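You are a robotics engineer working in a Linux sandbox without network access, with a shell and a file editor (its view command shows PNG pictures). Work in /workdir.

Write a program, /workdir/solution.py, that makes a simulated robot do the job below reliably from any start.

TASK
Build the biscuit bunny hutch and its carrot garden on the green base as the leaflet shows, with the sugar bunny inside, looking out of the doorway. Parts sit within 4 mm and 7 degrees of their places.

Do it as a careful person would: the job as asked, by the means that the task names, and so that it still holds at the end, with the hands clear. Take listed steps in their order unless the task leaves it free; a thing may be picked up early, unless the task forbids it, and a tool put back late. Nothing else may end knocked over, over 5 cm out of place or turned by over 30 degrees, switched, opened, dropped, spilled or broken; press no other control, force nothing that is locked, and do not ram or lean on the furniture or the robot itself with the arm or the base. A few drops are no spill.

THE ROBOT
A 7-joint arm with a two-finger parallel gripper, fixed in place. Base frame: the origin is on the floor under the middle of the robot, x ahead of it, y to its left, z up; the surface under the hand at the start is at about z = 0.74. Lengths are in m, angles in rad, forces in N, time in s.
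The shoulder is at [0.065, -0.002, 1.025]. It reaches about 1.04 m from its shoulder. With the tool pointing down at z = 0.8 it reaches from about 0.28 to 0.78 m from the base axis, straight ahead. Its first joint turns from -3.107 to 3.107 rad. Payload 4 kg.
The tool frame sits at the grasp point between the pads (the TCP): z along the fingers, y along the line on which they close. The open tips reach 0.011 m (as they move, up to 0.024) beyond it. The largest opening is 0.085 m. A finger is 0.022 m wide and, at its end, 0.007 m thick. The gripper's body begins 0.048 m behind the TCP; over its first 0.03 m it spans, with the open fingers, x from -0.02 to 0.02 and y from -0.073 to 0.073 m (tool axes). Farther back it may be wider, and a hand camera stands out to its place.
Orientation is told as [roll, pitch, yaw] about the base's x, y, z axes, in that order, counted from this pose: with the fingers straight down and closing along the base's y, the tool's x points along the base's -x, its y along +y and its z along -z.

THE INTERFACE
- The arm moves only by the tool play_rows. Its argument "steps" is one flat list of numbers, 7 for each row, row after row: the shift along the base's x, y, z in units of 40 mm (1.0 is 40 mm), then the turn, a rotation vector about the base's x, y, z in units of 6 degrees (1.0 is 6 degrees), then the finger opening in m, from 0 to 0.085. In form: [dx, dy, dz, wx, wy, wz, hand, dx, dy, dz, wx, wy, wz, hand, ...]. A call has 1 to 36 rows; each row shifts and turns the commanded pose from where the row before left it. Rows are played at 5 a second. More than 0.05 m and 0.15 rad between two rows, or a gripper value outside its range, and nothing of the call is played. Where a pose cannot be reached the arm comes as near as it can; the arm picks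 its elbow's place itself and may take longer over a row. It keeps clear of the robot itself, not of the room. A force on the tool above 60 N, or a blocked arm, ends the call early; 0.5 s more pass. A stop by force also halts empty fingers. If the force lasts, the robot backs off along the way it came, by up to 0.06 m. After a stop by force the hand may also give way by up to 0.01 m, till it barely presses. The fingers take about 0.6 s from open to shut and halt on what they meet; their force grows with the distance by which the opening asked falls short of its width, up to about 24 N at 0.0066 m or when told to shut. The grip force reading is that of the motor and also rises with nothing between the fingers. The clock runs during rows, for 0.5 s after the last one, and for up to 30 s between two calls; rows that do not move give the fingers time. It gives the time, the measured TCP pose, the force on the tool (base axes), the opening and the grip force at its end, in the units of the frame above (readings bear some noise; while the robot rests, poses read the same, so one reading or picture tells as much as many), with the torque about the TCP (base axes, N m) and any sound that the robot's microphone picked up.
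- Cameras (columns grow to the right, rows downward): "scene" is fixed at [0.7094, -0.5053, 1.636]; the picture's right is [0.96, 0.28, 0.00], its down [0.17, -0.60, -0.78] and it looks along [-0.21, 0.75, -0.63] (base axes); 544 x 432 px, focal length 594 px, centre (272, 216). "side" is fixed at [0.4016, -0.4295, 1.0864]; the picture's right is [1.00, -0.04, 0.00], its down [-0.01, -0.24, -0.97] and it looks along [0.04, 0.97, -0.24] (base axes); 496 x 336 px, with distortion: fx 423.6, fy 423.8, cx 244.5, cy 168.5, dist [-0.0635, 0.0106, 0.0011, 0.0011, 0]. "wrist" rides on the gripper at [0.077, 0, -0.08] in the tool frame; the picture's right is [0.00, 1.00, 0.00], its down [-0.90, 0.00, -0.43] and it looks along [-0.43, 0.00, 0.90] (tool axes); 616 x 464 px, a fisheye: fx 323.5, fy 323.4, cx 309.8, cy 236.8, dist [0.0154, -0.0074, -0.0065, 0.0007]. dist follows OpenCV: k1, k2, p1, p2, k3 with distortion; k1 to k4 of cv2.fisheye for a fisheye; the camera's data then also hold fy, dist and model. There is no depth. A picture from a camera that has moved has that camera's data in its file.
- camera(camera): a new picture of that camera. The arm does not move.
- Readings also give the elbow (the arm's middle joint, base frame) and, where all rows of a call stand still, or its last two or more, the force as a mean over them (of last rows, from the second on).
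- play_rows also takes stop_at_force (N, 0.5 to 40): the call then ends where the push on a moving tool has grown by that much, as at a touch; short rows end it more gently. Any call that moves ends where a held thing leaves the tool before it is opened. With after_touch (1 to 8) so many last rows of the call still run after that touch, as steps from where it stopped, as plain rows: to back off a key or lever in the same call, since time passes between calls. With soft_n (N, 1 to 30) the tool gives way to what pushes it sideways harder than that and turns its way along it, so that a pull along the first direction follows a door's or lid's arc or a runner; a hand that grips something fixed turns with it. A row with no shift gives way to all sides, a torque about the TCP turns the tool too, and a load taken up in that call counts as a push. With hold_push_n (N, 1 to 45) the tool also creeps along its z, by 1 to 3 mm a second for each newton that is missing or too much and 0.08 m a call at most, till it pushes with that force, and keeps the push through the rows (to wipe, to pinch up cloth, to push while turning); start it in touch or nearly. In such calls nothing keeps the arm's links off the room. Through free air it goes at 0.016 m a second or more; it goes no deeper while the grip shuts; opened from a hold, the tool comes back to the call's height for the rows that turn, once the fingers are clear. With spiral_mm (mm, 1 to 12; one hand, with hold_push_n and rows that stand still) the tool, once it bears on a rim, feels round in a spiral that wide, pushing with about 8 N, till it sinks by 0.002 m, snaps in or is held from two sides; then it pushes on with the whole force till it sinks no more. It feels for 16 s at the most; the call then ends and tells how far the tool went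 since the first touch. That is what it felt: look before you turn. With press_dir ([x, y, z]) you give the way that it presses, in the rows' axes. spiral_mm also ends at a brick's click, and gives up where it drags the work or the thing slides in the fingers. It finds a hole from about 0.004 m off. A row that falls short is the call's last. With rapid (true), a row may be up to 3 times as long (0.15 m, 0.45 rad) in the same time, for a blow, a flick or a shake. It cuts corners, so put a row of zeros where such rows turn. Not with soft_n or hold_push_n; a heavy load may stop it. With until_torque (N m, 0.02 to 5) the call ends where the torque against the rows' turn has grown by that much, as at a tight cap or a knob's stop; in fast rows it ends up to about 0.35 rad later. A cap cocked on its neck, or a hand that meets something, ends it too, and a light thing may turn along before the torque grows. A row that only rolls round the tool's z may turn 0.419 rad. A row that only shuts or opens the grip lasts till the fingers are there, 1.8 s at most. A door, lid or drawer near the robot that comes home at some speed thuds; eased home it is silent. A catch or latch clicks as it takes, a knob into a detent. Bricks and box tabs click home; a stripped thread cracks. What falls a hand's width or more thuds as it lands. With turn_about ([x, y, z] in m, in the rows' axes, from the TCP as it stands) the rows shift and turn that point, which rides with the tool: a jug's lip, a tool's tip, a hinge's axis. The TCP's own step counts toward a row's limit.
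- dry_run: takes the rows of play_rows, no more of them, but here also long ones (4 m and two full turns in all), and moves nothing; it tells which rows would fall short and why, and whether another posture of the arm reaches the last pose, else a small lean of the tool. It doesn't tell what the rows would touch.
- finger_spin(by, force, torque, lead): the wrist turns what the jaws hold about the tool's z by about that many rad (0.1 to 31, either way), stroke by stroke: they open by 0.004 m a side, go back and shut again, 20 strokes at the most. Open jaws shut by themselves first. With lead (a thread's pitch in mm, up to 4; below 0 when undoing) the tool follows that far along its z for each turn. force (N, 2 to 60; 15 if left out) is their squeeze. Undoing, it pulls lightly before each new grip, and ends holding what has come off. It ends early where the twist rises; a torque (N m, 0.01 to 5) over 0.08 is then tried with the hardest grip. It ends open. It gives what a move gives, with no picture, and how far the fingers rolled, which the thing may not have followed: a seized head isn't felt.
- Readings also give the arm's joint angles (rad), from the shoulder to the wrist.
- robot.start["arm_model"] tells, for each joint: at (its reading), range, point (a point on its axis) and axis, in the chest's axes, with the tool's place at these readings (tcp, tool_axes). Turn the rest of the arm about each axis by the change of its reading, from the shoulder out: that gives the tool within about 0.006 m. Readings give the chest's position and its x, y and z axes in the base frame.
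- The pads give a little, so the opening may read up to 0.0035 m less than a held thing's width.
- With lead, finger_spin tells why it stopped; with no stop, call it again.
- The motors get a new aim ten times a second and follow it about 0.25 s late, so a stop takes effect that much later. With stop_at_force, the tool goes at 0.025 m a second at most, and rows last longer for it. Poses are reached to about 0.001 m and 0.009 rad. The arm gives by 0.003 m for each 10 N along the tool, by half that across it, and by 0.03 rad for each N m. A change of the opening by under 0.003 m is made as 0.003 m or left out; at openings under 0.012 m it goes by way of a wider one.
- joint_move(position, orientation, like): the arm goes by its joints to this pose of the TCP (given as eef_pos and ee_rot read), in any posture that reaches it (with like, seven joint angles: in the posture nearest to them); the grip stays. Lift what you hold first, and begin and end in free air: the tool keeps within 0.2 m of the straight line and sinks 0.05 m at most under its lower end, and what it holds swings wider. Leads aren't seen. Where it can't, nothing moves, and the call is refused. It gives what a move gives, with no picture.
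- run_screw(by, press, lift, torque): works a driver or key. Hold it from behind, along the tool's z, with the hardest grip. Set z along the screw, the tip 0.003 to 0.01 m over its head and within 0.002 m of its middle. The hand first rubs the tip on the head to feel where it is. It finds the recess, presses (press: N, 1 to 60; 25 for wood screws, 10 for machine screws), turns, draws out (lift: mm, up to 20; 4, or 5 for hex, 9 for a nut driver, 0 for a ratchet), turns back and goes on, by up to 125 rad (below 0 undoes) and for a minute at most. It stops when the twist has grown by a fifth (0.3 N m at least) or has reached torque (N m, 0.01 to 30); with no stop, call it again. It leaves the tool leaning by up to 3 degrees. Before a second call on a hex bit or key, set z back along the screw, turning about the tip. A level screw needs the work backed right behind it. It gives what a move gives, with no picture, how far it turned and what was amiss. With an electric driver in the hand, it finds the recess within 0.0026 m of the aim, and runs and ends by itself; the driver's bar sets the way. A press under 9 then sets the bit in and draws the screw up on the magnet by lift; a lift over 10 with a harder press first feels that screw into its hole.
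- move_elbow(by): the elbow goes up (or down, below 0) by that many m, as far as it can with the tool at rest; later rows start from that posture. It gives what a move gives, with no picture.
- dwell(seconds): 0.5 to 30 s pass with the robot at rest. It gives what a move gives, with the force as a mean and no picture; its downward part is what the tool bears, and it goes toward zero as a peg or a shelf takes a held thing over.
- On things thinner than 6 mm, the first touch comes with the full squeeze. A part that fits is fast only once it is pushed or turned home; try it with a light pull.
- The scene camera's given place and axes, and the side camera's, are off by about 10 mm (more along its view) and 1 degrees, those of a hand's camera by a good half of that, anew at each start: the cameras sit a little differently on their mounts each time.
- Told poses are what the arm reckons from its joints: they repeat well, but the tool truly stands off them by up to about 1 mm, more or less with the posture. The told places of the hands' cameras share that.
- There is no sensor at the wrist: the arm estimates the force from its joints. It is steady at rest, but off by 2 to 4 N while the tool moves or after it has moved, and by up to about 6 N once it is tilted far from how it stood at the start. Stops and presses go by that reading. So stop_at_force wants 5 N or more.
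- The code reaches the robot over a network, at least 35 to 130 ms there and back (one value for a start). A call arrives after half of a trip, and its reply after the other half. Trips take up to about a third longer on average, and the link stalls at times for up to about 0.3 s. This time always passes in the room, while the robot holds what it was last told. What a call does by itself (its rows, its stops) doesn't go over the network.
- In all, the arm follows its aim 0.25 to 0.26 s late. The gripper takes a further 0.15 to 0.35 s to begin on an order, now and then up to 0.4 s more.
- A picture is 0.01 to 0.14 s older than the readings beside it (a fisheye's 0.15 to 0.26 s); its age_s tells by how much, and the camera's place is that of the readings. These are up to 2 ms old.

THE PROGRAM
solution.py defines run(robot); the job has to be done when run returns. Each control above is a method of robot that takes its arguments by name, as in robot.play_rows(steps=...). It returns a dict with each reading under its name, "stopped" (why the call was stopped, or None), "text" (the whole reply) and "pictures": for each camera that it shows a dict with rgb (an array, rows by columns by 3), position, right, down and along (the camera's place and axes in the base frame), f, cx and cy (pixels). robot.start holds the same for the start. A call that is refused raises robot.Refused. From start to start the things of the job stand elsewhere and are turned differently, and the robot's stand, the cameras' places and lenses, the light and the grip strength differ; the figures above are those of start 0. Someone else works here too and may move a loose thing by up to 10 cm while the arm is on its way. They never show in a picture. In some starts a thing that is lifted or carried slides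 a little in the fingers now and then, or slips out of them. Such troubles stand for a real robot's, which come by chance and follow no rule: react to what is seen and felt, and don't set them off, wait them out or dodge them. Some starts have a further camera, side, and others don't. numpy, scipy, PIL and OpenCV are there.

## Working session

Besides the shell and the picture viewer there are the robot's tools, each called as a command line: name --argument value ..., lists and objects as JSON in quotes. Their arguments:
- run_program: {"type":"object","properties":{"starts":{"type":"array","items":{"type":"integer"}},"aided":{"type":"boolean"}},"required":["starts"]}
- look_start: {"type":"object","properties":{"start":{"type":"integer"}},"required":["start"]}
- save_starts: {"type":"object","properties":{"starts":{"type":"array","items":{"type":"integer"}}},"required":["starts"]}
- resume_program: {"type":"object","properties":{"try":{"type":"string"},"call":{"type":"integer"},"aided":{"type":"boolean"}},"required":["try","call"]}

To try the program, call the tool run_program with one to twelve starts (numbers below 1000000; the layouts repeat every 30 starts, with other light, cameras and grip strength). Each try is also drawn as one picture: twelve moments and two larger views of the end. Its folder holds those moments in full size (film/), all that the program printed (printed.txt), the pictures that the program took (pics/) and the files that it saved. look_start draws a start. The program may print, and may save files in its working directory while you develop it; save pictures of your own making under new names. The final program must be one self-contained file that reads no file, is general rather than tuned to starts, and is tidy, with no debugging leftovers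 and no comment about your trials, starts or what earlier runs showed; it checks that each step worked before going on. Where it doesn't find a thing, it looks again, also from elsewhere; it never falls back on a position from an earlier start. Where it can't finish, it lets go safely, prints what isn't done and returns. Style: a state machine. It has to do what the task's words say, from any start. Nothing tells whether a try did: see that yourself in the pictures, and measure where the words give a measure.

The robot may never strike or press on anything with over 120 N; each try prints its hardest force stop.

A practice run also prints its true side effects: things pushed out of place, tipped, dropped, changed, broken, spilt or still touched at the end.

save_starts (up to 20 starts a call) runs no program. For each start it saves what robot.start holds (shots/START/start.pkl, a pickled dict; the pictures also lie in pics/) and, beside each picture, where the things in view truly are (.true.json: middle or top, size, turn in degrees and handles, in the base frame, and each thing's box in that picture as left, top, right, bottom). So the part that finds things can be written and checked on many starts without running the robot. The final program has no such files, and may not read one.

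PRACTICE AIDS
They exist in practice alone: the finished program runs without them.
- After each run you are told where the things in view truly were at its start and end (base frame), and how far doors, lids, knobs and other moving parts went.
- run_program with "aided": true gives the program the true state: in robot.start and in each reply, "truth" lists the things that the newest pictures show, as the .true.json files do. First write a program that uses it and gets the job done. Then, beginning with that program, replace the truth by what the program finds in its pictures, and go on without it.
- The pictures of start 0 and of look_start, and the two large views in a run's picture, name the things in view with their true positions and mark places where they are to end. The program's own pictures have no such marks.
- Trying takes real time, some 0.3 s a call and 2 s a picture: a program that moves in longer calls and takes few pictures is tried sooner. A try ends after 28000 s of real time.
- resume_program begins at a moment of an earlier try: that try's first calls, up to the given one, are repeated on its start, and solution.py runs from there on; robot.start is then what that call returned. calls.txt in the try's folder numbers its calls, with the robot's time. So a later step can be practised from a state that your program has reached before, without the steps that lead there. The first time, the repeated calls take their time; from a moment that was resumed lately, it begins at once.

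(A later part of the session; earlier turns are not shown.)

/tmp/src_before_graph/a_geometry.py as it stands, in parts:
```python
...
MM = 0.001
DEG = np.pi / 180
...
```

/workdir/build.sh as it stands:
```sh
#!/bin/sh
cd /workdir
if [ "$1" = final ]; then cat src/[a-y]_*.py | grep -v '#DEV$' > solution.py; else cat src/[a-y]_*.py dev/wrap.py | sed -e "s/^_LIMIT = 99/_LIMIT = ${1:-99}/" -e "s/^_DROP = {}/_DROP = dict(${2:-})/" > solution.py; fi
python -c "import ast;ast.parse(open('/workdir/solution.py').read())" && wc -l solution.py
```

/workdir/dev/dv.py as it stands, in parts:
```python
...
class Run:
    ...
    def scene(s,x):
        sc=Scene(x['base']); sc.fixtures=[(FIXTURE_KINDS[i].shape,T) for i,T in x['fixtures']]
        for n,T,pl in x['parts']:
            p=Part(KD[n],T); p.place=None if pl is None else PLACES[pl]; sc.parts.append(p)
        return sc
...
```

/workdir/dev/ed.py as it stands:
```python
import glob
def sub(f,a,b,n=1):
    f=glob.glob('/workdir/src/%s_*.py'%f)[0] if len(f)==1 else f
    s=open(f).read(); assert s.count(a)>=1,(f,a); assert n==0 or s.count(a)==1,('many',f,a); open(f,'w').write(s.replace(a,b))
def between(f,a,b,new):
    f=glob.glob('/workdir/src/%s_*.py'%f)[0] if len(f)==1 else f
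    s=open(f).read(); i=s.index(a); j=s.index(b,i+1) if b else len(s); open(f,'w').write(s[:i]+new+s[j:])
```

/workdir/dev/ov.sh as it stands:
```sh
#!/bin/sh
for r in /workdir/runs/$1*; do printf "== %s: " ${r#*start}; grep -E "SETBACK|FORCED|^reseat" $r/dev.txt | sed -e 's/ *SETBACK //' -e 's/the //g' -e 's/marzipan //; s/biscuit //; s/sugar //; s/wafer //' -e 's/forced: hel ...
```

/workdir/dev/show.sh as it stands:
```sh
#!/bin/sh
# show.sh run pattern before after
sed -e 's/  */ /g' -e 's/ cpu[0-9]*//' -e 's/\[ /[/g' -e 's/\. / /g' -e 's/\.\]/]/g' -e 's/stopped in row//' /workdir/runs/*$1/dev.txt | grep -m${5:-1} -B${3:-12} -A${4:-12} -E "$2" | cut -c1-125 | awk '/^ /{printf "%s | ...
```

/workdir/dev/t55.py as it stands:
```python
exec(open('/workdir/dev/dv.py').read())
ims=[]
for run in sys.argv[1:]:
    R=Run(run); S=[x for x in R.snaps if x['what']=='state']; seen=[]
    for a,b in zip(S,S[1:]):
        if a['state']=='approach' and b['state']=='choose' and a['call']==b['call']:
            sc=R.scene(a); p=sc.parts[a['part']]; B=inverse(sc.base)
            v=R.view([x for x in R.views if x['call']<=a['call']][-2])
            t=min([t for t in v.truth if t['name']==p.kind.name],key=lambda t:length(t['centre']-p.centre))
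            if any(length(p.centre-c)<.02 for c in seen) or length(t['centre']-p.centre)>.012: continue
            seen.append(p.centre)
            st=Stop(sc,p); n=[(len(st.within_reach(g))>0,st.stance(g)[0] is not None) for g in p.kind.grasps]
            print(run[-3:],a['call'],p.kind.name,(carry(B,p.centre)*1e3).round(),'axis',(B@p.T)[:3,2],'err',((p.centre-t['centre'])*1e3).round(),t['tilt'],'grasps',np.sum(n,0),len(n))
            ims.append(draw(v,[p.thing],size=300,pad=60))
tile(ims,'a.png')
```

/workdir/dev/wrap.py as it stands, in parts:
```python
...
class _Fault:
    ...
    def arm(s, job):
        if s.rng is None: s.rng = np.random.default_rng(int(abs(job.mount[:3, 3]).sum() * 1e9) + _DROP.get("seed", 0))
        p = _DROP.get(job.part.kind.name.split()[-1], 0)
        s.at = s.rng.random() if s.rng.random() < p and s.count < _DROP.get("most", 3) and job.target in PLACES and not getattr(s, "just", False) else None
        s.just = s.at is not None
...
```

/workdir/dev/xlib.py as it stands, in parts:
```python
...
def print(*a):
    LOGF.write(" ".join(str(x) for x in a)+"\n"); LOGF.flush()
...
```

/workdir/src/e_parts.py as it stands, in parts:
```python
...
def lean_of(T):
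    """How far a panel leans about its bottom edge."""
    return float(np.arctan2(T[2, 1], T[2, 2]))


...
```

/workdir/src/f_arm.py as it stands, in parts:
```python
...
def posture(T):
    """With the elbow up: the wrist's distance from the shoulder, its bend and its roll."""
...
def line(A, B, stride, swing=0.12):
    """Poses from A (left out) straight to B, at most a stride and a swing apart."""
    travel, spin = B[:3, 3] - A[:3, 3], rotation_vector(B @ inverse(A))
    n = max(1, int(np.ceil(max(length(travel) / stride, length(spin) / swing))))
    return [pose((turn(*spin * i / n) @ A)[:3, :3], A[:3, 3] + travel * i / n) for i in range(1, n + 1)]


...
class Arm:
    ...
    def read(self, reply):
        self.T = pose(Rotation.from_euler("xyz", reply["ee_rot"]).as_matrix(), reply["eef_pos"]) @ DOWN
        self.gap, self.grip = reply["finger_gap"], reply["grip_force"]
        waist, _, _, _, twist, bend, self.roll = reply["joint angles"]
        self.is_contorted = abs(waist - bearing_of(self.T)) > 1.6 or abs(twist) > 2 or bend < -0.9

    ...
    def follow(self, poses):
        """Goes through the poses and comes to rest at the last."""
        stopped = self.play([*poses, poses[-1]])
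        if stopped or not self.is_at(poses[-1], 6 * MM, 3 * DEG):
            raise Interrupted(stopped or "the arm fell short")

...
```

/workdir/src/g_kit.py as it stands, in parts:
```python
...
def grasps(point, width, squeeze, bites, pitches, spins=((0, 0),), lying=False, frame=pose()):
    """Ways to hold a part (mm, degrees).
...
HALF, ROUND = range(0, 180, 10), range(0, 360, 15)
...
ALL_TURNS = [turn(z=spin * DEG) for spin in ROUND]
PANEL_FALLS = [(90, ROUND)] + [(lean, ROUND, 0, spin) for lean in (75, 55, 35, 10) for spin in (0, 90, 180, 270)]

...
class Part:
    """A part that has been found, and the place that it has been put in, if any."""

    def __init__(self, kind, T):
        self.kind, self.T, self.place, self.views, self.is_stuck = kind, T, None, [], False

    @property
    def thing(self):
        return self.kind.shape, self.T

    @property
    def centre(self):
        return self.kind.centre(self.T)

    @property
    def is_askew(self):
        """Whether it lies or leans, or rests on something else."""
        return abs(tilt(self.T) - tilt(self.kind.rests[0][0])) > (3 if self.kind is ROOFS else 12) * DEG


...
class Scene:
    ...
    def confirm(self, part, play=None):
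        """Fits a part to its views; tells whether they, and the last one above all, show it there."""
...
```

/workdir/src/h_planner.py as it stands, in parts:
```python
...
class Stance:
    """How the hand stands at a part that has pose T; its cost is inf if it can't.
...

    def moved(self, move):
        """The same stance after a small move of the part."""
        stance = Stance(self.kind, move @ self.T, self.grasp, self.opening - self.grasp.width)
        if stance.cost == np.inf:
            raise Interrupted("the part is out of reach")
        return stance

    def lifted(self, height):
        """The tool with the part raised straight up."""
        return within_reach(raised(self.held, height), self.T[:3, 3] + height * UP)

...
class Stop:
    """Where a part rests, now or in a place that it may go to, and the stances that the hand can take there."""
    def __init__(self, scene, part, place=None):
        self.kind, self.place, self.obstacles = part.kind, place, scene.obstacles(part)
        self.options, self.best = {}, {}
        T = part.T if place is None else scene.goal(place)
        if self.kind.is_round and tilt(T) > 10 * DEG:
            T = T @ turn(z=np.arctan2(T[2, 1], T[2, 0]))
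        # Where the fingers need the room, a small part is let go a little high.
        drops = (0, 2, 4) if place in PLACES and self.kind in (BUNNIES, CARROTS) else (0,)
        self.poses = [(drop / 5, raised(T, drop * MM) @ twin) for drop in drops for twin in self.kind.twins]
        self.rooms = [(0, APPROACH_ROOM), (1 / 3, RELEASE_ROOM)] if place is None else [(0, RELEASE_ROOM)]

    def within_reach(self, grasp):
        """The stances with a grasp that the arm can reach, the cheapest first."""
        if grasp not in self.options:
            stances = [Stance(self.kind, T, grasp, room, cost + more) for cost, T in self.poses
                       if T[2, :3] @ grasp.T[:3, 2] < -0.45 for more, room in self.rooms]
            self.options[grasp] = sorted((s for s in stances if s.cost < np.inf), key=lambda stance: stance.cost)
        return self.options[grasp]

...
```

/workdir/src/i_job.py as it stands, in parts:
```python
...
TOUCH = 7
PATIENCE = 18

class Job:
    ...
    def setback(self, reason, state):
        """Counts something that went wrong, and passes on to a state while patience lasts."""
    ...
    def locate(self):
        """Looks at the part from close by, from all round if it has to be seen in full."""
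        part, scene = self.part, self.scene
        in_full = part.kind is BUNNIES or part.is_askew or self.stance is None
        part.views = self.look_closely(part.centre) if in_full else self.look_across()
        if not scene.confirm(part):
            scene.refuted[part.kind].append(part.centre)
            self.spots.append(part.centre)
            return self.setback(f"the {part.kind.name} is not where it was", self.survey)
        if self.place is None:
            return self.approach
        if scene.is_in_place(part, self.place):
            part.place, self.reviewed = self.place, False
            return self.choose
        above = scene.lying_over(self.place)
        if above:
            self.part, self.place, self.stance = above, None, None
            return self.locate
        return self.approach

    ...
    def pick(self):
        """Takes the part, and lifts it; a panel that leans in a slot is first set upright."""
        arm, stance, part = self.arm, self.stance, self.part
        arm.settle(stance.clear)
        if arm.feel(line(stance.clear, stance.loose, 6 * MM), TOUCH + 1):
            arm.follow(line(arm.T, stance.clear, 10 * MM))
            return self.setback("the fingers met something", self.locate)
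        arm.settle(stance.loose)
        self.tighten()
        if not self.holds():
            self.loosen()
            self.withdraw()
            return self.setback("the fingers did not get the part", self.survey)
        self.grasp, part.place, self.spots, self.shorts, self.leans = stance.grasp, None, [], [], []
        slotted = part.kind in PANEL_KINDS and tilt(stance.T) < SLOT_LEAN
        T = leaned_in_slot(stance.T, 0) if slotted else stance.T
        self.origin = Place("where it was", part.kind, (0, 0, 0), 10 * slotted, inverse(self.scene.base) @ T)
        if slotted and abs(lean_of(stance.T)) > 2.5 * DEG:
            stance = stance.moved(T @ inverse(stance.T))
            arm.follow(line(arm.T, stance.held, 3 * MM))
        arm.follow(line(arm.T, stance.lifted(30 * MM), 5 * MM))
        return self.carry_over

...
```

```bash
cd /workdir && export OMP_NUM_THREADS=1 && cat > /tmp/e.py <<'E'
exec(open('/workdir/dev/ed.py').read())
between('h','    def moved(self, move):','    def lifted(','''    def moved(self, move):
        """The same stance after a small move of the part."""
        stance = Stance(self.kind, move @ self.T, self.grasp, self.opening - self.grasp.width)
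        if stance.cost == np.inf:
            stance.held, stance.loose, stance.clear = (within_reach(move @ T) for T in (self.held, self.loose, self.clear))
            stance.lean = self.lean
        return stance

''')
sub('h','''        self.options, self.best = {}, {}
''','''        self.options, self.best, self.bumps = {}, {}, part.bumps if place is None else []
''')
sub('h','''            stances = [Stance(self.kind, T, grasp, room, cost + more) for cost, T in self.poses
                       if T[2, :3] @ grasp.T[:3, 2] < -0.45 for more, room in self.rooms]
''','''            poses = [(cost + 2 * sum(bump @ T[:3, :3] @ grasp.T[:3, 2] > 0.95 for bump in self.bumps), T)
                     for cost, T in self.poses if T[2, :3] @ grasp.T[:3, 2] < -0.45]
            stances = [Stance(self.kind, T, grasp, room, cost + more) for cost, T in poses for more, room in self.rooms]
''')
sub('g','''    """A part that has been found, and the place that it has been put in, if any."""

    def __init__(self, kind, T):
        self.kind, self.T, self.place, self.views, self.is_stuck = kind, T, None, [], False
''','''    """A part that has been found, and the place that it has been put in, if any.

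    bumps: the directions in which the fingers met something on their way to it
    """

    def __init__(self, kind, T):
        self.kind, self.T, self.place, self.views, self.bumps = kind, T, None, [], []
        self.is_stuck = self.was_doubted = False
''')
sub('i','''        if not scene.confirm(part):
            return self.setback(f"the {part.kind.name} has moved", self.survey)
''','''        if not scene.confirm(part) and not part.was_doubted:
            part.was_doubted, self.stance = True, None
            return self.locate
''')
sub('i','''            arm.follow(line(arm.T, stance.clear, 10 * MM))
            return self.setback("the fingers met something", self.locate)
''','''            arm.follow(line(arm.T, stance.clear, 10 * MM))
            part.bumps.append(stance.loose[:3, 2])
            self.stance = None
            return self.setback("the fingers met something", self.locate)
''')
E
python /tmp/e.py; python dev/t59.py "t wall" 022_start249:4 022_start249:8
```

```text
022_start249:4  MISSING t wall carrot e2 t57/58 (20s) true [-129.  -97.   15.] 90 122.0
   2 0.10/0.71 e29 t0; 0.04/0.30 e51 t0 || near: 
   22 0.17/0.74 e21 t85; 0.18/0.70 e8 t59; 0.15/0.75 e13 t27 || near: 0.18/0.70 e8 t59; 0.15/0.75 e13 t27; 0.21/0.61 e8 t87; 0.12/0.72 e20 t88
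022_start249:8  MISSING t wall carrot e2 t57/58 (18s) true [-129.  -98.   15.] 90 122.0
   2 0.14/0.71 e29 t0; 0.00/0.72 e155 t2 || near: 
   19 0.17/0.75 e22 t86; 0.17/0.75 e22 t86; 0.16/0.72 e21 t91 || near: 0.13/0.75 e20 t36; 0.13/0.75 e19 t86; 0.14/0.72 e11 t54; 0.12/0.74 e19 t94
```

View /workdir/view/a_t wall.png

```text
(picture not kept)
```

```bash
cd /workdir && export OMP_NUM_THREADS=1 && cat > /tmp/e.py <<'E'
exec(open('/workdir/dev/ed.py').read())
sub('g','PANEL_FALLS = [(90, ROUND)] + [(lean','PANEL_FALLS = [(90, ROUND), (90, ROUND, -12)] + [(lean')
E
python /tmp/e.py; python dev/t59.py "t wall" 022_start249:4 022_start249:8 022_start249:5
```

```text
022_start249:4  t wall e1 t90/90 carrot e2 t57/58 (21s) true [-129.  -97.   15.] 90 122.0
   2 0.10/0.71 e29 t0; 0.04/0.30 e51 t0 || near: 
   23 0.55/0.61 e1 t90; 0.17/0.74 e21 t85; 0.18/0.70 e8 t59 || near: 0.55/0.61 e1 t90; 0.18/0.70 e8 t59; 0.15/0.75 e13 t27; 0.21/0.61 e8 t87
022_start249:8  t wall e1 t90/90 carrot e2 t57/58 (18s) true [-98.   1.  34.] 0 45.0
   2 0.14/0.71 e82 t0; 0.00/0.72 e53 t2 || near: 
   20 0.49/0.61 e104 t90; 0.17/0.75 e102 t86; 0.17/0.75 e102 t86 || near: 
022_start249:5  t wall e1 t90/90 carrot e2 t57/58 (18s) true [-129.  -97.   15.] 90 122.0
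   2 0.11/0.71 e160 t0; 0.09/0.71 e30 t0 || near: 
   20 0.52/0.61 e1 t90; 0.20/0.71 e8 t61; 0.13/0.76 e18 t89 || near: 0.52/0.61 e1 t90; 0.20/0.71 e8 t61; 0.13/0.76 e18 t89; 0.13/0.76 e18 t89
```

```bash
cd /workdir && export OMP_NUM_THREADS=1 && (python dev/t30.py 0 1 2 3 4 5 6 7 8 9 10 11 12 13 14 > /tmp/a.txt & python dev/t30.py 15 16 17 18 19 20 21 22 23 24 25 26 27 28 29 > /tmp/b.txt; wait); cat /tmp/a.txt /tmp/b.txt | cut -c1-150; sed -i 's/^PATIENCE = 18/PATIENCE = 24/' src/i_job.py; ./build.sh 99 "bunny=.2,roof=.2,roll=.1,carrot=.12,wall=.25,fence=.25,most=3,seed=3"
```

```text
 0 unny>ot33/30>0/0  7s
 1  2s
 2 rrot>ot8/0l8>50/40  10s
 3  2s
 4  3s
 5  3s
 6  2s
 7 unnyNONE  5s
 8  3s
 9 rrot>40/40l2  4s
10  2s
11  2s
12  3s
13  2s
14  2s
15  2s
16 ence>5/5l5  4s
17  2s
18  2s
19 wall>22/20l9  2s
20  2s
21  4s
22  3s
23  2s
24  3s
25  2s
26  2s
27  2s
28  2s
29  2s
2456 solution.py
```

run_program --starts '[242,250,254,255,256,257,258,259,260,261,262,263]' --aided true

```text
start 242: the program ran to its end; ended at 991 s after 530 calls; force stops 0; side effects: none; picture: runs/023_start242/film.png
truly, at the start (base frame, m): garden base middle [0.47, 0.513, 0.748], turned -45.0 degrees; window gable middle [0.328, 0.689, 0.792], turned -53.0 degrees; doorway gable middle [0.288, 0.659, 0.792], turned -53.0 degrees; biscuit wall middle [0.248, 0.628, 0.774], turned -53.0 degrees; biscuit wall middle [0.209, 0.598, 0.774], turned -53.0 degrees; sugar fence middle [0.684, 0.375, 0.763], turned -48.0 degrees; sugar fence middle [0.655, 0.349, 0.763], turned -48.0 degrees; sugar fence middle [0.627, 0.324, 0.763], turned -48.0 degrees; marzipan carrot middle [0.474, 0.354, 0.768], turned 148.0 degrees; marzipan carrot middle [0.622, 0.237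, 0.763], turned 48.0 degrees; marzipan carrot middle [0.479, 0.294, 0.763], turned 150.0 degrees; marzipan carrot middle [0.756, 0.34, 0.747], turned -150.0 degrees; biscuit roof middle [0.293, 0.477, 0.757], turned -45.0 degrees; biscuit roof middle [0.354, 0.417, 0.757], turned -45.0 degrees; wafer roll middle [0.502, 0.201, 0.746], turned 93.0 degrees; sugar bunny middle [0.407, 0.296, 0.77], turned -33.0 degrees
truly, at the end (base frame, m): garden base middle [0.47, 0.512, 0.748], turned -45.0 degrees; window gable middle [0.455, 0.58, 0.792], turned -46.0 degrees; doorway gable middle [0.402, 0.529, 0.792], turned 134.0 degrees; biscuit wall middle [0.455, 0.527, 0.774], turned 44.0 degrees; biscuit wall middle [0.4, 0.583, 0.774], turned -135.0 degrees; sugar fence middle [0.479, 0.432, 0.763], turned -45.0 degrees; sugar fence middle [0.549, 0.503, 0.763], turned 135.0 degrees; sugar fence middle [0.549, 0.432, 0.763], turned -135.0 degrees; marzipan carrot middle [0.485, 0.471, 0.767], turned -32.0 degrees; marzipan carrot middle [0.54, 0.468, 0.767], turned 48.0 degrees; marzipan carrot middle [0.513, 0.442, 0.767], turned -165.0 degrees; marzipan carrot middle [0.512, 0.496, 0.767], turned -150.0 degrees; biscuit roof middle [0.406, 0.576, 0.835], turned 134.0 degrees; biscuit roof middle [0.449, 0.532, 0.835], turned 134.0 degrees; wafer roll middle [0.427, 0.553, 0.849], turned 134.0 degrees; sugar bunny middle [0.424, 0.551, 0.775], turned -45.0 degrees
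The hutch and its garden are built.

start 250: the program ran to its end; ended at 1101 s after 614 calls; force stops 0; side effects: none; picture: runs/023_start250/film.png
truly, at the start (base frame, m): garden base middle [0.446, 0.463, 0.748], turned -48.0 degrees; window gable middle [0.269, 0.666, 0.792], turned -32.0 degrees; doorway gable middle [0.243, 0.624, 0.792], turned -32.0 degrees; biscuit wall middle [0.216, 0.581, 0.774], turned -32.0 degrees; biscuit wall middle [0.19, 0.539, 0.774], turned -32.0 degrees; sugar fence middle [0.627, 0.327, 0.763], turned -47.0 degrees; sugar fence middle [0.599, 0.301, 0.763], turned -47.0 degrees; sugar fence middle [0.572, 0.275, 0.763], turned -47.0 degrees; marzipan carrot middle [0.412, 0.285, 0.768], turned 37.0 degrees; marzipan carrot middle [0.523, 0.103, 0.763], turned -131.0 degrees; marzipan carrot middle [0.297, 0.286, 0.763], turned 64.0 degrees; marzipan carrot middle [0.43, 0.226, 0.763], turned 161.0 degrees; biscuit roof middle [0.258, 0.442, 0.757], turned -45.0 degrees; biscuit roof middle [0.318, 0.382, 0.757], turned -45.0 degrees; wafer roll middle [0.366, 0.334, 0.751], turned -45.0 degrees; sugar bunny middle [0.406, 0.189, 0.765], turned -113.0 degrees
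truly, at the end (base frame, m): garden base middle [0.446, 0.462, 0.748], turned -48.0 degrees; window gable middle [0.433, 0.531, 0.792], turned -48.0 degrees; doorway gable middle [0.378, 0.481, 0.792], turned -48.0 degrees; biscuit wall middle [0.38, 0.535, 0.774], turned -138.0 degrees; biscuit wall middle [0.432, 0.477, 0.774], turned -138.0 degrees; sugar fence middle [0.521, 0.378, 0.763], turned -138.0 degrees; sugar fence middle [0.525, 0.449, 0.763], turned 132.0 degrees; sugar fence middle [0.451, 0.382, 0.763], turned 132.0 degrees; marzipan carrot middle [0.513, 0.415, 0.767], turned 35.0 degrees; marzipan carrot middle [0.486, 0.39, 0.767], turned -86.0 degrees; marzipan carrot middle [0.486, 0.444, 0.767], turned -133.0 degrees; marzipan carrot middle [0.458, 0.419, 0.767], turned -19.0 degrees; biscuit roof middle [0.426, 0.484, 0.835], turned -47.0 degrees; biscuit roof middle [0.385, 0.528, 0.835], turned 133.0 degrees; wafer roll middle [0.404, 0.505, 0.849], turned -47.0 degrees; sugar bunny middle [0.403, 0.503, 0.775], turned -47.0 degrees
The hutch and its garden are built.

start 254: the program ran to its end; ended at 1239 s after 647 calls; force stops 0; side effects: none; picture: runs/023_start254/film.png
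truly, at the start (base frame, m): garden base middle [0.435, 0.477, 0.748], turned -45.0 degrees; window gable middle [0.258, 0.636, 0.792], turned -44.0 degrees; doorway gable middle [0.223, 0.6, 0.792], turned -44.0 degrees; biscuit wall middle [0.188, 0.565, 0.774], turned -44.0 degrees; biscuit wall middle [0.154, 0.529, 0.774], turned -44.0 degrees; sugar fence middle [0.613, 0.362, 0.763], turned -42.0 degrees; sugar fence middle [0.587, 0.334, 0.763], turned -42.0 degrees; sugar fence middle [0.562, 0.306, 0.763], turned -42.0 degrees; marzipan carrot middle [0.361, 0.243, 0.763], turned -79.0 degrees; marzipan carrot middle [0.464, 0.152, 0.763], turned -127.0 degrees; marzipan carrot middle [0.703, 0.231, 0.763], turned 96.0 degrees; marzipan carrot middle [0.691, 0.278, 0.763], turned 179.0 degrees; biscuit roof middle [0.233, 0.435, 0.757], turned -26.0 degrees; biscuit roof middle [0.318, 0.382, 0.757], turned -45.0 degrees; wafer roll middle [0.407, 0.33, 0.751], turned 133.0 degrees; sugar bunny middle [0.417, 0.216, 0.765], turned -115.0 degrees
truly, at the end (base frame, m): garden base middle [0.435, 0.477, 0.748], turned -45.0 degrees; window gable middle [0.419, 0.544, 0.792], turned -45.0 degrees; doorway gable middle [0.368, 0.493, 0.792], turned -45.0 degrees; biscuit wall middle [0.419, 0.491, 0.774], turned -135.0 degrees; biscuit wall middle [0.364, 0.547, 0.774], turned -136.0 degrees; sugar fence middle [0.442, 0.397, 0.763], turned -45.0 degrees; sugar fence middle [0.513, 0.396, 0.763], turned -135.0 degrees; sugar fence middle [0.515, 0.468, 0.763], turned 135.0 degrees; marzipan carrot middle [0.476, 0.461, 0.767], turned -3.0 degrees; marzipan carrot middle [0.449, 0.435, 0.767], turned 24.0 degrees; marzipan carrot middle [0.505, 0.433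, 0.767], turned 95.0 degrees; marzipan carrot middle [0.477, 0.406, 0.767], turned -136.0 degrees; biscuit roof middle [0.414, 0.497, 0.835], turned -45.0 degrees; biscuit roof middle [0.371, 0.54, 0.835], turned -45.0 degrees; wafer roll middle [0.394, 0.519, 0.849], turned 135.0 degrees; sugar bunny middle [0.389, 0.516, 0.775], turned -45.0 degrees
The hutch and its garden are built.

start 255: the program ran to its end; ended at 1423 s after 700 calls; force stops 0; side effects: none; picture: runs/023_start255/film.png
truly, at the start (base frame, m): garden base middle [0.386, 0.444, 0.748], turned -46.0 degrees; window gable middle [0.227, 0.655, 0.792], turned -43.0 degrees; doorway gable middle [0.192, 0.618, 0.792], turned -43.0 degrees; biscuit wall middle [0.158, 0.582, 0.774], turned -43.0 degrees; biscuit wall middle [0.124, 0.545, 0.774], turned -43.0 degrees; sugar fence middle [0.59, 0.308, 0.763], turned -45.0 degrees; sugar fence middle [0.564, 0.281, 0.763], turned -45.0 degrees; sugar fence middle [0.537, 0.254, 0.763], turned -45.0 degrees; marzipan carrot middle [0.617, 0.198, 0.763], turned -123.0 degrees; marzipan carrot middle [0.37, 0.197, 0.763], turned 116.0 degrees; marzipan carrot middle [0.45, 0.282, 0.763], turned 30.0 degrees; marzipan carrot middle [0.436, 0.107, 0.763], turned -87.0 degrees; biscuit roof middle [0.209, 0.416, 0.757], turned -43.0 degrees; biscuit roof middle [0.272, 0.358, 0.757], turned -43.0 degrees; wafer roll middle [0.535, 0.082, 0.746], turned 58.0 degrees; sugar bunny middle [0.284, 0.285, 0.77], turned -172.0 degrees
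truly, at the end (base frame, m): garden base middle [0.386, 0.444, 0.748], turned -46.0 degrees; window gable middle [0.371, 0.514, 0.792], turned -45.0 degrees; doorway gable middle [0.318, 0.461, 0.792], turned -45.0 degrees; biscuit wall middle [0.372, 0.459, 0.774], turned -135.0 degrees; biscuit wall middle [0.317, 0.514, 0.774], turned -136.0 degrees; sugar fence middle [0.394, 0.364, 0.763], turned 135.0 degrees; sugar fence middle [0.465, 0.364, 0.763], turned -136.0 degrees; sugar fence middle [0.465, 0.435, 0.763], turned 134.0 degrees; marzipan carrot middle [0.429, 0.374, 0.767], turned -78.0 degrees; marzipan carrot middle [0.428, 0.429, 0.767], turned -77.0 degrees; marzipan carrot middle [0.401, 0.402, 0.767], turned -150.0 degrees; marzipan carrot middle [0.456, 0.4, 0.767], turned -88.0 degrees; biscuit roof middle [0.367, 0.467, 0.835], turned -45.0 degrees; biscuit roof middle [0.323, 0.509, 0.835], turned -45.0 degrees; wafer roll middle [0.344, 0.486, 0.849], turned -45.0 degrees; sugar bunny middle [0.341, 0.484, 0.775], turned -45.0 degrees
The hutch and its garden are built.

start 256: the program ran to its end; ended at 1401 s after 617 calls; force stops 0; side effects: none; picture: runs/023_start256/film.png
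truly, at the start (base frame, m): garden base middle [0.542, 0.514, 0.748], turned -46.0 degrees; window gable middle [0.327, 0.704, 0.792], turned -22.0 degrees; doorway gable middle [0.308, 0.658, 0.792], turned -22.0 degrees; biscuit wall middle [0.289, 0.612, 0.774], turned -22.0 degrees; biscuit wall middle [0.27, 0.565, 0.774], turned -22.0 degrees; sugar fence middle [0.717, 0.378, 0.763], turned -45.0 degrees; sugar fence middle [0.69, 0.351, 0.763], turned -45.0 degrees; sugar fence middle [0.663, 0.324, 0.763], turned -45.0 degrees; marzipan carrot middle [0.561, 0.201, 0.763], turned 159.0 degrees; marzipan carrot middle [0.732, 0.158, 0.763], turned -81.0 degrees; marzipan carrot middle [0.802, 0.371, 0.763], turned 39.0 degrees; marzipan carrot middle [0.77, 0.273, 0.763], turned -78.0 degrees; biscuit roof middle [0.363, 0.489, 0.757], turned -44.0 degrees; biscuit roof middle [0.424, 0.43, 0.757], turned -44.0 degrees; wafer roll middle [0.346, 0.397, 0.746], turned -131.0 degrees; sugar bunny middle [0.46, 0.279, 0.765], turned -178.0 degrees
truly, at the end (base frame, m): garden base middle [0.542, 0.514, 0.748], turned -46.0 degrees; window gable middle [0.33, 0.713, 0.791], turned -22.0 degrees; doorway gable middle [0.308, 0.658, 0.792], turned -22.0 degrees; biscuit wall middle [0.289, 0.612, 0.774], turned -22.0 degrees; biscuit wall middle [0.27, 0.565, 0.774], turned -22.0 degrees; sugar fence middle [0.717, 0.378, 0.763], turned -45.0 degrees; sugar fence middle [0.69, 0.351, 0.763], turned -45.0 degrees; sugar fence middle [0.663, 0.324, 0.763], turned -45.0 degrees; marzipan carrot middle [0.561, 0.201, 0.763], turned 159.0 degrees; marzipan carrot middle [0.732, 0.158, 0.763], turned -81.0 degrees; marzipan carrot middle [0.802, 0.371,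 0.763], turned 39.0 degrees; marzipan carrot middle [0.77, 0.273, 0.763], turned -78.0 degrees; biscuit roof middle [0.363, 0.489, 0.757], turned -44.0 degrees; biscuit roof middle [0.424, 0.43, 0.757], turned -44.0 degrees; wafer roll middle [0.346, 0.397, 0.746], turned -131.0 degrees; sugar bunny middle [0.498, 0.554, 0.775], turned -45.0 degrees
Giving up: there is no window gable to be had.
Not in place: the window gable, a side wall, a side wall, the doorway gable, a roof, a roof, the wafer roll, a carrot, a carrot, a carrot, a carrot, a fence, a fence, a fence

start 257: the program ran to its end; ended at 887 s after 489 calls; force stops 0; side effects: none; picture: runs/023_start257/film.png
truly, at the start (base frame, m): garden base middle [0.47, 0.513, 0.748], turned -45.0 degrees; window gable middle [0.303, 0.715, 0.792], turned -43.0 degrees; doorway gable middle [0.269, 0.678, 0.792], turned -43.0 degrees; biscuit wall middle [0.235, 0.641, 0.774], turned -43.0 degrees; biscuit wall middle [0.201, 0.605, 0.774], turned -43.0 degrees; sugar fence middle [0.658, 0.372, 0.763], turned -17.0 degrees; sugar fence middle [0.646, 0.336, 0.763], turned -17.0 degrees; sugar fence middle [0.635, 0.299, 0.763], turned -17.0 degrees; marzipan carrot middle [0.34, 0.341, 0.763], turned 32.0 degrees; marzipan carrot middle [0.472, 0.371, 0.768], turned 127.0 degrees; marzipan carrot middle [0.374, 0.351, 0.768], turned -143.0 degrees; marzipan carrot middle [0.516, 0.173, 0.763], turned 41.0 degrees; biscuit roof middle [0.289, 0.394, 0.755], turned -135.0 degrees; biscuit roof middle [0.407, 0.414, 0.757], turned 35.0 degrees; wafer roll middle [0.421, 0.296, 0.751], turned 39.0 degrees; sugar bunny middle [0.151, 0.561, 0.765], turned 180.0 degrees
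truly, at the end (base frame, m): garden base middle [0.47, 0.512, 0.748], turned -45.0 degrees; window gable middle [0.455, 0.581, 0.792], turned -45.0 degrees; doorway gable middle [0.401, 0.53, 0.792], turned -45.0 degrees; biscuit wall middle [0.456, 0.527, 0.774], turned -135.0 degrees; biscuit wall middle [0.4, 0.582, 0.774], turned -135.0 degrees; sugar fence middle [0.478, 0.433, 0.763], turned 135.0 degrees; sugar fence middle [0.549, 0.433, 0.763], turned -135.0 degrees; sugar fence middle [0.549, 0.504, 0.763], turned 135.0 degrees; marzipan carrot middle [0.485, 0.471, 0.767], turned 165.0 degrees; marzipan carrot middle [0.514, 0.442, 0.767], turned 171.0 degrees; marzipan carrot middle [0.54, 0.469, 0.767], turned -143.0 degrees; marzipan carrot middle [0.511, 0.497, 0.767], turned -169.0 degrees; biscuit roof middle [0.406, 0.576, 0.835], turned 134.0 degrees; biscuit roof middle [0.448, 0.532, 0.835], turned 134.0 degrees; wafer roll middle [0.427, 0.554, 0.849], turned 134.0 degrees; sugar bunny middle [0.424, 0.551, 0.775], turned -44.0 degrees
The hutch and its garden are built.

start 258: the program ran to its end; ended at 1055 s after 561 calls; force stops 0; side effects: none; picture: runs/023_start258/film.png
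truly, at the start (base frame, m): garden base middle [0.358, 0.548, 0.748], turned -43.0 degrees; window gable middle [0.159, 0.732, 0.792], turned -22.0 degrees; doorway gable middle [0.14, 0.685, 0.792], turned -22.0 degrees; biscuit wall middle [0.12, 0.639, 0.774], turned -22.0 degrees; biscuit wall middle [0.101, 0.593, 0.774], turned -22.0 degrees; sugar fence middle [0.555, 0.414, 0.763], turned -45.0 degrees; sugar fence middle [0.528, 0.387, 0.763], turned -45.0 degrees; sugar fence middle [0.501, 0.36, 0.763], turned -45.0 degrees; marzipan carrot middle [0.582, 0.319, 0.763], turned 124.0 degrees; marzipan carrot middle [0.269, 0.315, 0.763], turned -121.0 degrees; marzipan carrot middle [0.629, 0.42, 0.763], turned 65.0 degrees; marzipan carrot middle [0.47, 0.428, 0.763], turned 139.0 degrees; biscuit roof middle [0.187, 0.513, 0.757], turned -45.0 degrees; biscuit roof middle [0.247, 0.453, 0.757], turned -45.0 degrees; wafer roll middle [0.295, 0.405, 0.751], turned -45.0 degrees; sugar bunny middle [0.432, 0.214, 0.765], turned 41.0 degrees
truly, at the end (base frame, m): garden base middle [0.358, 0.548, 0.748], turned -43.0 degrees; window gable middle [0.34, 0.616, 0.792], turned 137.0 degrees; doorway gable middle [0.289, 0.562, 0.792], turned -43.0 degrees; biscuit wall middle [0.343, 0.563, 0.774], turned -133.0 degrees; biscuit wall middle [0.285, 0.616, 0.774], turned -133.0 degrees; sugar fence middle [0.369, 0.469, 0.763], turned 137.0 degrees; sugar fence middle [0.44, 0.472, 0.763], turned -133.0 degrees; sugar fence middle [0.437, 0.542, 0.763], turned 137.0 degrees; marzipan carrot middle [0.429, 0.507, 0.767], turned 123.0 degrees; marzipan carrot middle [0.374, 0.508, 0.767], turned 59.0 degrees; marzipan carrot middle [0.403, 0.479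, 0.767], turned 109.0 degrees; marzipan carrot middle [0.4, 0.534, 0.767], turned -55.0 degrees; biscuit roof middle [0.292, 0.609, 0.835], turned 137.0 degrees; biscuit roof middle [0.336, 0.568, 0.835], turned 137.0 degrees; wafer roll middle [0.314, 0.589, 0.849], turned -43.0 degrees; sugar bunny middle [0.311, 0.586, 0.775], turned -42.0 degrees
The hutch and its garden are built.

start 259: the program ran to its end; ended at 789 s after 439 calls; force stops 0; side effects: none; picture: runs/023_start259/film.png
truly, at the start (base frame, m): garden base middle [0.364, 0.619, 0.748], turned -45.0 degrees; window gable middle [0.162, 0.749, 0.792], turned -45.0 degrees; doorway gable middle [0.126, 0.713, 0.792], turned -45.0 degrees; biscuit wall middle [0.091, 0.678, 0.774], turned -45.0 degrees; biscuit wall middle [0.056, 0.642, 0.774], turned -45.0 degrees; sugar fence middle [0.555, 0.484, 0.763], turned -45.0 degrees; sugar fence middle [0.528, 0.457, 0.763], turned -45.0 degrees; sugar fence middle [0.501, 0.431, 0.763], turned -45.0 degrees; marzipan carrot middle [0.593, 0.346, 0.763], turned -116.0 degrees; marzipan carrot middle [0.233, 0.43, 0.763], turned 85.0 degrees; marzipan carrot middle [0.343, 0.344, 0.763], turned 85.0 degrees; marzipan carrot middle [0.402, 0.295, 0.763], turned -152.0 degrees; biscuit roof middle [0.194, 0.589, 0.757], turned -46.0 degrees; biscuit roof middle [0.253, 0.528, 0.757], turned -46.0 degrees; wafer roll middle [0.372, 0.478, 0.751], turned 38.0 degrees; sugar bunny middle [0.318, 0.47, 0.77], turned 121.0 degrees
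truly, at the end (base frame, m): garden base middle [0.364, 0.619, 0.748], turned -45.0 degrees; window gable middle [0.348, 0.687, 0.792], turned -45.0 degrees; doorway gable middle [0.296, 0.635, 0.792], turned -45.0 degrees; biscuit wall middle [0.349, 0.633, 0.774], turned 45.0 degrees; biscuit wall middle [0.294, 0.689, 0.774], turned -135.0 degrees; sugar fence middle [0.444, 0.609, 0.763], turned 135.0 degrees; sugar fence middle [0.444, 0.539, 0.763], turned -135.0 degrees; sugar fence middle [0.373, 0.539, 0.763], turned 135.0 degrees; marzipan carrot middle [0.407, 0.549, 0.767], turned -72.0 degrees; marzipan carrot middle [0.379, 0.576, 0.767], turned -93.0 degrees; marzipan carrot middle [0.434, 0.575, 0.767], turned 86.0 degrees; marzipan carrot middle [0.407, 0.604, 0.767], turned 13.0 degrees; biscuit roof middle [0.343, 0.639, 0.835], turned 135.0 degrees; biscuit roof middle [0.3, 0.682, 0.835], turned -45.0 degrees; wafer roll middle [0.321, 0.66, 0.849], turned -45.0 degrees; sugar bunny middle [0.318, 0.658, 0.775], turned -44.0 degrees
The hutch and its garden are built.

start 260: the program ran to its end; ended at 1253 s after 659 calls; force stops 0; side effects: none; picture: runs/023_start260/film.png
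truly, at the start (base frame, m): garden base middle [0.695, 0.18, 0.748], turned -90.0 degrees; window gable middle [0.671, 0.486, 0.792], turned -57.0 degrees; doorway gable middle [0.629, 0.459, 0.792], turned -57.0 degrees; biscuit wall middle [0.587, 0.432, 0.774], turned -57.0 degrees; biscuit wall middle [0.544, 0.406, 0.774], turned -57.0 degrees; sugar fence middle [0.741, -0.046, 0.763], turned -95.0 degrees; sugar fence middle [0.703, -0.042, 0.763], turned -95.0 degrees; sugar fence middle [0.666, -0.039, 0.763], turned -95.0 degrees; marzipan carrot middle [0.643, -0.172, 0.763], turned 94.0 degrees; marzipan carrot middle [0.464, 0.206, 0.763], turned -133.0 degrees; marzipan carrot middle [0.476, -0.067, 0.763], turned 85.0 degrees; marzipan carrot middle [0.52, -0.151, 0.763], turned 15.0 degrees; biscuit roof middle [0.545, 0.288, 0.757], turned -89.0 degrees; biscuit roof middle [0.547, 0.203, 0.757], turned -89.0 degrees; wafer roll middle [0.513, 0.132, 0.751], turned -66.0 degrees; sugar bunny middle [0.589, 0.131, 0.77], turned 148.0 degrees
truly, at the end (base frame, m): garden base middle [0.695, 0.18, 0.748], turned -90.0 degrees; window gable middle [0.732, 0.24, 0.792], turned -90.0 degrees; doorway gable middle [0.659, 0.24, 0.792], turned -90.0 degrees; biscuit wall middle [0.696, 0.201, 0.774], turned 180.0 degrees; biscuit wall middle [0.696, 0.279, 0.774], turned 180.0 degrees; sugar fence middle [0.745, 0.117, 0.763], turned 90.0 degrees; sugar fence middle [0.694, 0.068, 0.763], turned 0.0 degrees; sugar fence middle [0.645, 0.118, 0.763], turned -90.0 degrees; marzipan carrot middle [0.675, 0.14, 0.767], turned -86.0 degrees; marzipan carrot middle [0.714, 0.1, 0.767], turned -90.0 degrees; marzipan carrot middle [0.713, 0.139, 0.767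], turned -110.0 degrees; marzipan carrot middle [0.675, 0.1, 0.767], turned -59.0 degrees; biscuit roof middle [0.695, 0.209, 0.835], turned -90.0 degrees; biscuit roof middle [0.694, 0.27, 0.835], turned -90.0 degrees; wafer roll middle [0.695, 0.24, 0.849], turned 90.0 degrees; sugar bunny middle [0.689, 0.24, 0.775], turned -89.0 degrees
The hutch and its garden are built.

start 261: the program ran to its end; ended at 919 s after 491 calls; force stops 0; side effects: none; picture: runs/023_start261/film.png
truly, at the start (base frame, m): garden base middle [0.444, 0.464, 0.748], turned -49.0 degrees; window gable middle [0.308, 0.662, 0.792], turned -47.0 degrees; doorway gable middle [0.271, 0.628, 0.792], turned -47.0 degrees; biscuit wall middle [0.234, 0.594, 0.774], turned -47.0 degrees; biscuit wall middle [0.198, 0.561, 0.774], turned -47.0 degrees; sugar fence middle [0.626, 0.343, 0.763], turned -45.0 degrees; sugar fence middle [0.599, 0.316, 0.763], turned -45.0 degrees; sugar fence middle [0.572, 0.289, 0.763], turned -45.0 degrees; marzipan carrot middle [0.398, 0.246, 0.768], turned -61.0 degrees; marzipan carrot middle [0.74, 0.288, 0.763], turned -176.0 degrees; marzipan carrot middle [0.484, 0.14, 0.763], turned -131.0 degrees; marzipan carrot middle [0.477, 0.29, 0.755], turned 52.0 degrees; biscuit roof middle [0.256, 0.43, 0.757], turned -44.0 degrees; biscuit roof middle [0.318, 0.372, 0.757], turned -44.0 degrees; wafer roll middle [0.162, 0.471, 0.746], turned -170.0 degrees; sugar bunny middle [0.453, 0.164, 0.765], turned -32.0 degrees
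truly, at the end (base frame, m): garden base middle [0.444, 0.464, 0.748], turned -49.0 degrees; window gable middle [0.433, 0.533, 0.792], turned -49.0 degrees; doorway gable middle [0.377, 0.484, 0.792], turned -49.0 degrees; biscuit wall middle [0.431, 0.48, 0.774], turned -139.0 degrees; biscuit wall middle [0.379, 0.538, 0.774], turned -139.0 degrees; sugar fence middle [0.446, 0.385, 0.763], turned 131.0 degrees; sugar fence middle [0.517, 0.378, 0.763], turned -139.0 degrees; sugar fence middle [0.522, 0.45, 0.763], turned 131.0 degrees; marzipan carrot middle [0.456, 0.421, 0.767], turned 117.0 degrees; marzipan carrot middle [0.482, 0.39, 0.767], turned -27.0 degrees; marzipan carrot middle [0.511, 0.416, 0.767], turned -129.0 degrees; marzipan carrot middle [0.485, 0.446, 0.767], turned -143.0 degrees; biscuit roof middle [0.425, 0.485, 0.835], turned -49.0 degrees; biscuit roof middle [0.385, 0.531, 0.835], turned -49.0 degrees; wafer roll middle [0.404, 0.508, 0.849], turned 131.0 degrees; sugar bunny middle [0.399, 0.506, 0.775], turned -46.0 degrees
The hutch and its garden are built.

start 262: the program ran to its end; ended at 1173 s after 638 calls; force stops 0; side effects: none; picture: runs/023_start262/film.png
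truly, at the start (base frame, m): garden base middle [0.433, 0.477, 0.748], turned -48.0 degrees; window gable middle [0.284, 0.636, 0.792], turned -65.0 degrees; doorway gable middle [0.239, 0.615, 0.792], turned -65.0 degrees; biscuit wall middle [0.194, 0.593, 0.774], turned -65.0 degrees; biscuit wall middle [0.149, 0.572, 0.774], turned -65.0 degrees; sugar fence middle [0.607, 0.325, 0.763], turned -43.0 degrees; sugar fence middle [0.581, 0.297, 0.763], turned -43.0 degrees; sugar fence middle [0.555, 0.269, 0.763], turned -43.0 degrees; marzipan carrot middle [0.601, 0.16, 0.763], turned -155.0 degrees; marzipan carrot middle [0.758, 0.423, 0.763], turned -172.0 degrees; marzipan carrot middle [0.414, 0.192, 0.763], turned -24.0 degrees; marzipan carrot middle [0.691, 0.208, 0.763], turned 99.0 degrees; biscuit roof middle [0.258, 0.442, 0.757], turned -45.0 degrees; biscuit roof middle [0.318, 0.382, 0.757], turned -45.0 degrees; wafer roll middle [0.366, 0.334, 0.751], turned -45.0 degrees; sugar bunny middle [0.389, 0.242, 0.77], turned -175.0 degrees
truly, at the end (base frame, m): garden base middle [0.433, 0.477, 0.748], turned -48.0 degrees; window gable middle [0.422, 0.547, 0.792], turned 132.0 degrees; doorway gable middle [0.365, 0.497, 0.792], turned -48.0 degrees; biscuit wall middle [0.419, 0.493, 0.774], turned -138.0 degrees; biscuit wall middle [0.367, 0.551, 0.774], turned -138.0 degrees; sugar fence middle [0.437, 0.397, 0.763], turned 132.0 degrees; sugar fence middle [0.508, 0.394, 0.763], turned -138.0 degrees; sugar fence middle [0.512, 0.463, 0.763], turned 132.0 degrees; marzipan carrot middle [0.474, 0.46, 0.767], turned 11.0 degrees; marzipan carrot middle [0.472, 0.404, 0.767], turned -23.0 degrees; marzipan carrot middle [0.445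, 0.434, 0.767], turned 155.0 degrees; marzipan carrot middle [0.501, 0.429, 0.767], turned 98.0 degrees; biscuit roof middle [0.414, 0.499, 0.835], turned 131.0 degrees; biscuit roof middle [0.374, 0.545, 0.835], turned -49.0 degrees; wafer roll middle [0.394, 0.522, 0.849], turned -49.0 degrees; sugar bunny middle [0.389, 0.519, 0.775], turned -44.0 degrees
The hutch and its garden are built.

start 263: the program ran to its end; ended at 994 s after 549 calls; force stops 0; side effects: none; picture: runs/023_start263/film.png
truly, at the start (base frame, m): garden base middle [0.455, 0.518, 0.748], turned -46.0 degrees; window gable middle [0.292, 0.706, 0.792], turned -54.0 degrees; doorway gable middle [0.252, 0.676, 0.792], turned -54.0 degrees; biscuit wall middle [0.212, 0.646, 0.774], turned -54.0 degrees; biscuit wall middle [0.172, 0.616, 0.774], turned -54.0 degrees; sugar fence middle [0.673, 0.378, 0.763], turned -47.0 degrees; sugar fence middle [0.645, 0.352, 0.763], turned -47.0 degrees; sugar fence middle [0.617, 0.326, 0.763], turned -47.0 degrees; marzipan carrot middle [0.543, 0.378, 0.763], turned -99.0 degrees; marzipan carrot middle [0.603, 0.445, 0.763], turned 19.0 degrees; marzipan carrot middle [0.592, 0.18, 0.763], turned 177.0 degrees; marzipan carrot middle [0.556, 0.214, 0.763], turned 60.0 degrees; biscuit roof middle [0.234, 0.482, 0.757], turned 129.0 degrees; biscuit roof middle [0.336, 0.417, 0.757], turned -50.0 degrees; wafer roll middle [0.379, 0.365, 0.751], turned -50.0 degrees; sugar bunny middle [0.396, 0.3, 0.77], turned -110.0 degrees
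truly, at the end (base frame, m): garden base middle [0.455, 0.519, 0.748], turned -46.0 degrees; window gable middle [0.441, 0.587, 0.792], turned -47.0 degrees; doorway gable middle [0.386, 0.537, 0.792], turned 133.0 degrees; biscuit wall middle [0.44, 0.533, 0.774], turned 44.0 degrees; biscuit wall middle [0.387, 0.59, 0.774], turned -136.0 degrees; sugar fence middle [0.462, 0.439, 0.763], turned 133.0 degrees; sugar fence middle [0.534, 0.508, 0.763], turned 134.0 degrees; sugar fence middle [0.533, 0.438, 0.763], turned -136.0 degrees; marzipan carrot middle [0.469, 0.477, 0.767], turned 82.0 degrees; marzipan carrot middle [0.525, 0.474, 0.767], turned 20.0 degrees; marzipan carrot middle [0.496, 0.447, 0.767], turned -137.0 degrees; marzipan carrot middle [0.496, 0.502, 0.767], turned 154.0 degrees; biscuit roof middle [0.433, 0.539, 0.835], turned 133.0 degrees; biscuit roof middle [0.393, 0.584, 0.835], turned -47.0 degrees; wafer roll middle [0.413, 0.561, 0.849], turned -47.0 degrees; sugar bunny middle [0.41, 0.559, 0.775], turned -44.0 degrees
The hutch and its garden are built.
```

```bash
cd /workdir && export OMP_NUM_THREADS=1 && dev/ov.sh 023 300; dev/show.sh 023_start256 "locate window" 2 22 | cut -c1-520
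```

```text
== 242:  fingers have no room; carrot staged; FORCED fence 4;
== 250:  window gable is off its place; FORCED wall 16; wall staged x2; part does not go in;
== 254:  bunny is not where it was; reseat x3; FORCED carrot 12; FORCED fence 28; FORCED fence 17; fence staged;
== 255:  SLIP; wall staged; SLIP; FORCED fence 0; FORCED fence 5;
== 256:  SLIP; window gable stuck; no window gable; window gable stuck; no window gable; window gable stuck; no window gable; window gable stuck; no window gable; window gable stuck; no window gable; window gable stuck; no window gable; window gable stuck; no window gable; window gable stuck; no window gabl
== 257:  FORCED carrot 5;
== 258:  FORCED roll 6; FORCED fence 18; fence staged;
== 259: == 260:  FORCED roof 2; FORCED roll 1; SLIP; FORCED carrot 11; carrot staged;
== 261:  FORCED bunny 4;
== 262:  part does not go in; window gable is off its place; FORCED roof 11; FORCED roll 0; SLIP;
== 263:  FORCED roof 23; FORCED carrot 11;
 off the bunny [0.6 2.2 0.1 0.2] |
choose [61] t120:
locate window gable [61] t120: fit gable 0.48 0.48 [0.6 1 -0.2 0 0 -0.1] err [1 1 0] y-1 t0/0  |
approach [63] t124: plan 1.1+0.9 to the window gable slant 5/4 lean 5.2/4.0 open 20 roll 1.5/-1.7 | fit gable 0.48 0.46 [-0.4 -0.7 0.7 0 0 0.3] err [1 1 1] y-0 t0/0  |
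pick [66] t129: gap 6.1 grip 18.7 |
carry_over [79] t146: STOP 80  6: the held thing left the tool; the commanded pose is now the measured one | SETBACK  6: the held thing left the tool; the commanded pose is now the measured one |
recover [80] t148:
survey [81] t150: base 0.79 23979 [0.2 0.1 -0.2 0 0 0 ] | stock fix 11113 able:1 able:1 wall:1,1 ence:1,1,1 roof:1,1 roll:0 rrot:1,1,1,1 unny: door [1.0, 0.38] | fit bunny 0.46 0.48 [-0.6 -1.1 0.8 0.4 -0.1 -1.8] err [1 1 1] y-3 t0/0 face 0.5 | off the bunny [-0.1 0.9 1 1.6] |
choose [115] t211:
locate window gable [115] t211: fit gable 0.46 0.39 [0.5 0.4 0 0.6 -0.4 0.4] err [0 1 0] y-0 t13/12  |
approach [121] t248: SETBACK the window gable cannot be taken |
choose [121] t248: SETBACK there is no window gable to be had |
```

```bash
cd /workdir && export OMP_NUM_THREADS=1 && python dev/t55.py 023_start256; python - <<'E'
exec(open('/workdir/dev/dv.py').read())
R=Run('023_start256')
for i in range(66,81):
    n,kw,r=R.L['calls'][i]
    if isinstance(r,dict) and 'eef_pos' in r: print(i+1,n,len(kw.get('steps',[]))//7,kw.get('stop_at_force'),(np.array(r['eef_pos'])*1e3).round(1),'F',np.round(r['force'],1),'gap %.1f %.1f'%(r['finger_gap']*1e3,r['grip_force']),(r['stopped'] or '')[:40])
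a=[x for x in R.snaps if x['what']=='state' and x['state']=='approach' and x['call']==121][0]
sc=R.scene(a); p=sc.parts[a['part']]; st=Stop(sc,p); print(lean_of(p.T)/DEG,p.T[:3,3])
for g in p.kind.grasps[:8]:
    for tw in p.kind.twins:
        I=p.T@tw@g.T; print((g.T[:3,2]).round(2),np.round(posture(I),3),len(st.within_reach(g)))
E
```

```text
256 121 window gable [-292.  -15.   52.] axis [-0.09  0.21  0.97] err [-0.  1.  0.] 12 grasps [0 0] 22
67 play_rows 2 None [325.1 698.1 884. ] F [0.5 1.7 1.2] gap 19.7 0.0 
68 play_rows 2 None [325.1 697.8 884.1] F [0.2 2.  1.4] gap 19.7 0.0 
69 play_rows 2 None [324.7 698.5 883.9] F [-0.3  1.   2.1] gap 19.7 0.0 
70 play_rows 8 8 [326.1 702.6 838.8] F [0.4 2.7 2. ] gap 19.7 0.0 
71 play_rows 2 None [326.1 702.1 838.9] F [1.1 1.3 0.9] gap 19.7 0.0 
72 play_rows 2 None [327.3 702.7 838.9] F [-0.3  2.2  2.1] gap 19.7 0.0 
73 play_rows 2 None [326.4 702.5 838.8] F [-0.2  1.5  2. ] gap 19.7 0.1 
74 play_rows 4 None [326.3 702.6 838.8] F [0.  1.5 1.8] gap 11.6 0.0 
75 play_rows 2 None [324.4 697.4 838.4] F [1.6 2.5 2.6] gap 11.6 0.1 
76 play_rows 2 None [324.3 696.3 838.8] F [0.5 2.2 1.9] gap 11.6 0.0 
77 play_rows 2 None [322.9 697.  838.7] F [0.6 1.6 1.7] gap 11.6 0.0 
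78 play_rows 4 None [323.9 697.1 839.7] F [-0.4  1.   3.5] gap 6.1 18.7 
79 play_rows 7 None [323.5 695.6 867.7] F [-0.1  1.9 -0.1] gap 6.1 19.1 
80 play_rows 35 None [338.7 686.6 928.2] F [-1.   2.6  1.6] gap 2.0 0.0 stopped in row 6: the held thing left th
81 play_rows 9 14 [338.7 687.1 967.5] F [0.7 3.5 0.2] gap 2.0 0.1 
12.877192645618264 [0.33 0.7  0.74]
[ 0.  0. -1.] [ 0.85  1.93 -1.6 ] 0
[ 0.  0. -1.] [0.85 1.93 1.54] 0
[ 0.17  0.   -0.98] [ 0.85  1.93 -1.59] 0
[ 0.17  0.   -0.98] [0.85 1.93 1.54] 0
[-0.17  0.   -0.98] [ 0.85  1.93 -1.6 ] 0
[-0.17  0.   -0.98] [0.85 1.93 1.55] 0
[ 0.34  0.   -0.94] [ 0.85  1.92 -1.58] 0
[ 0.34  0.   -0.94] [0.85 1.94 1.54] 0
[-0.34  0.   -0.94] [ 0.85  1.94 -1.61] 0
[-0.34  0.   -0.94] [0.85 1.92 1.56] 0
[ 0.  0. -1.] [ 0.85  1.93 -1.6 ] 0
[ 0.  0. -1.] [0.85 1.93 1.54] 0
[ 0.5   0.   -0.87] [ 0.85  1.92 -1.58] 0
[ 0.5   0.   -0.87] [0.85 1.94 1.53] 0
[-0.5   0.   -0.87] [ 0.85  1.94 -1.61] 0
[-0.5   0.   -0.87] [0.85 1.92 1.56] 0
```

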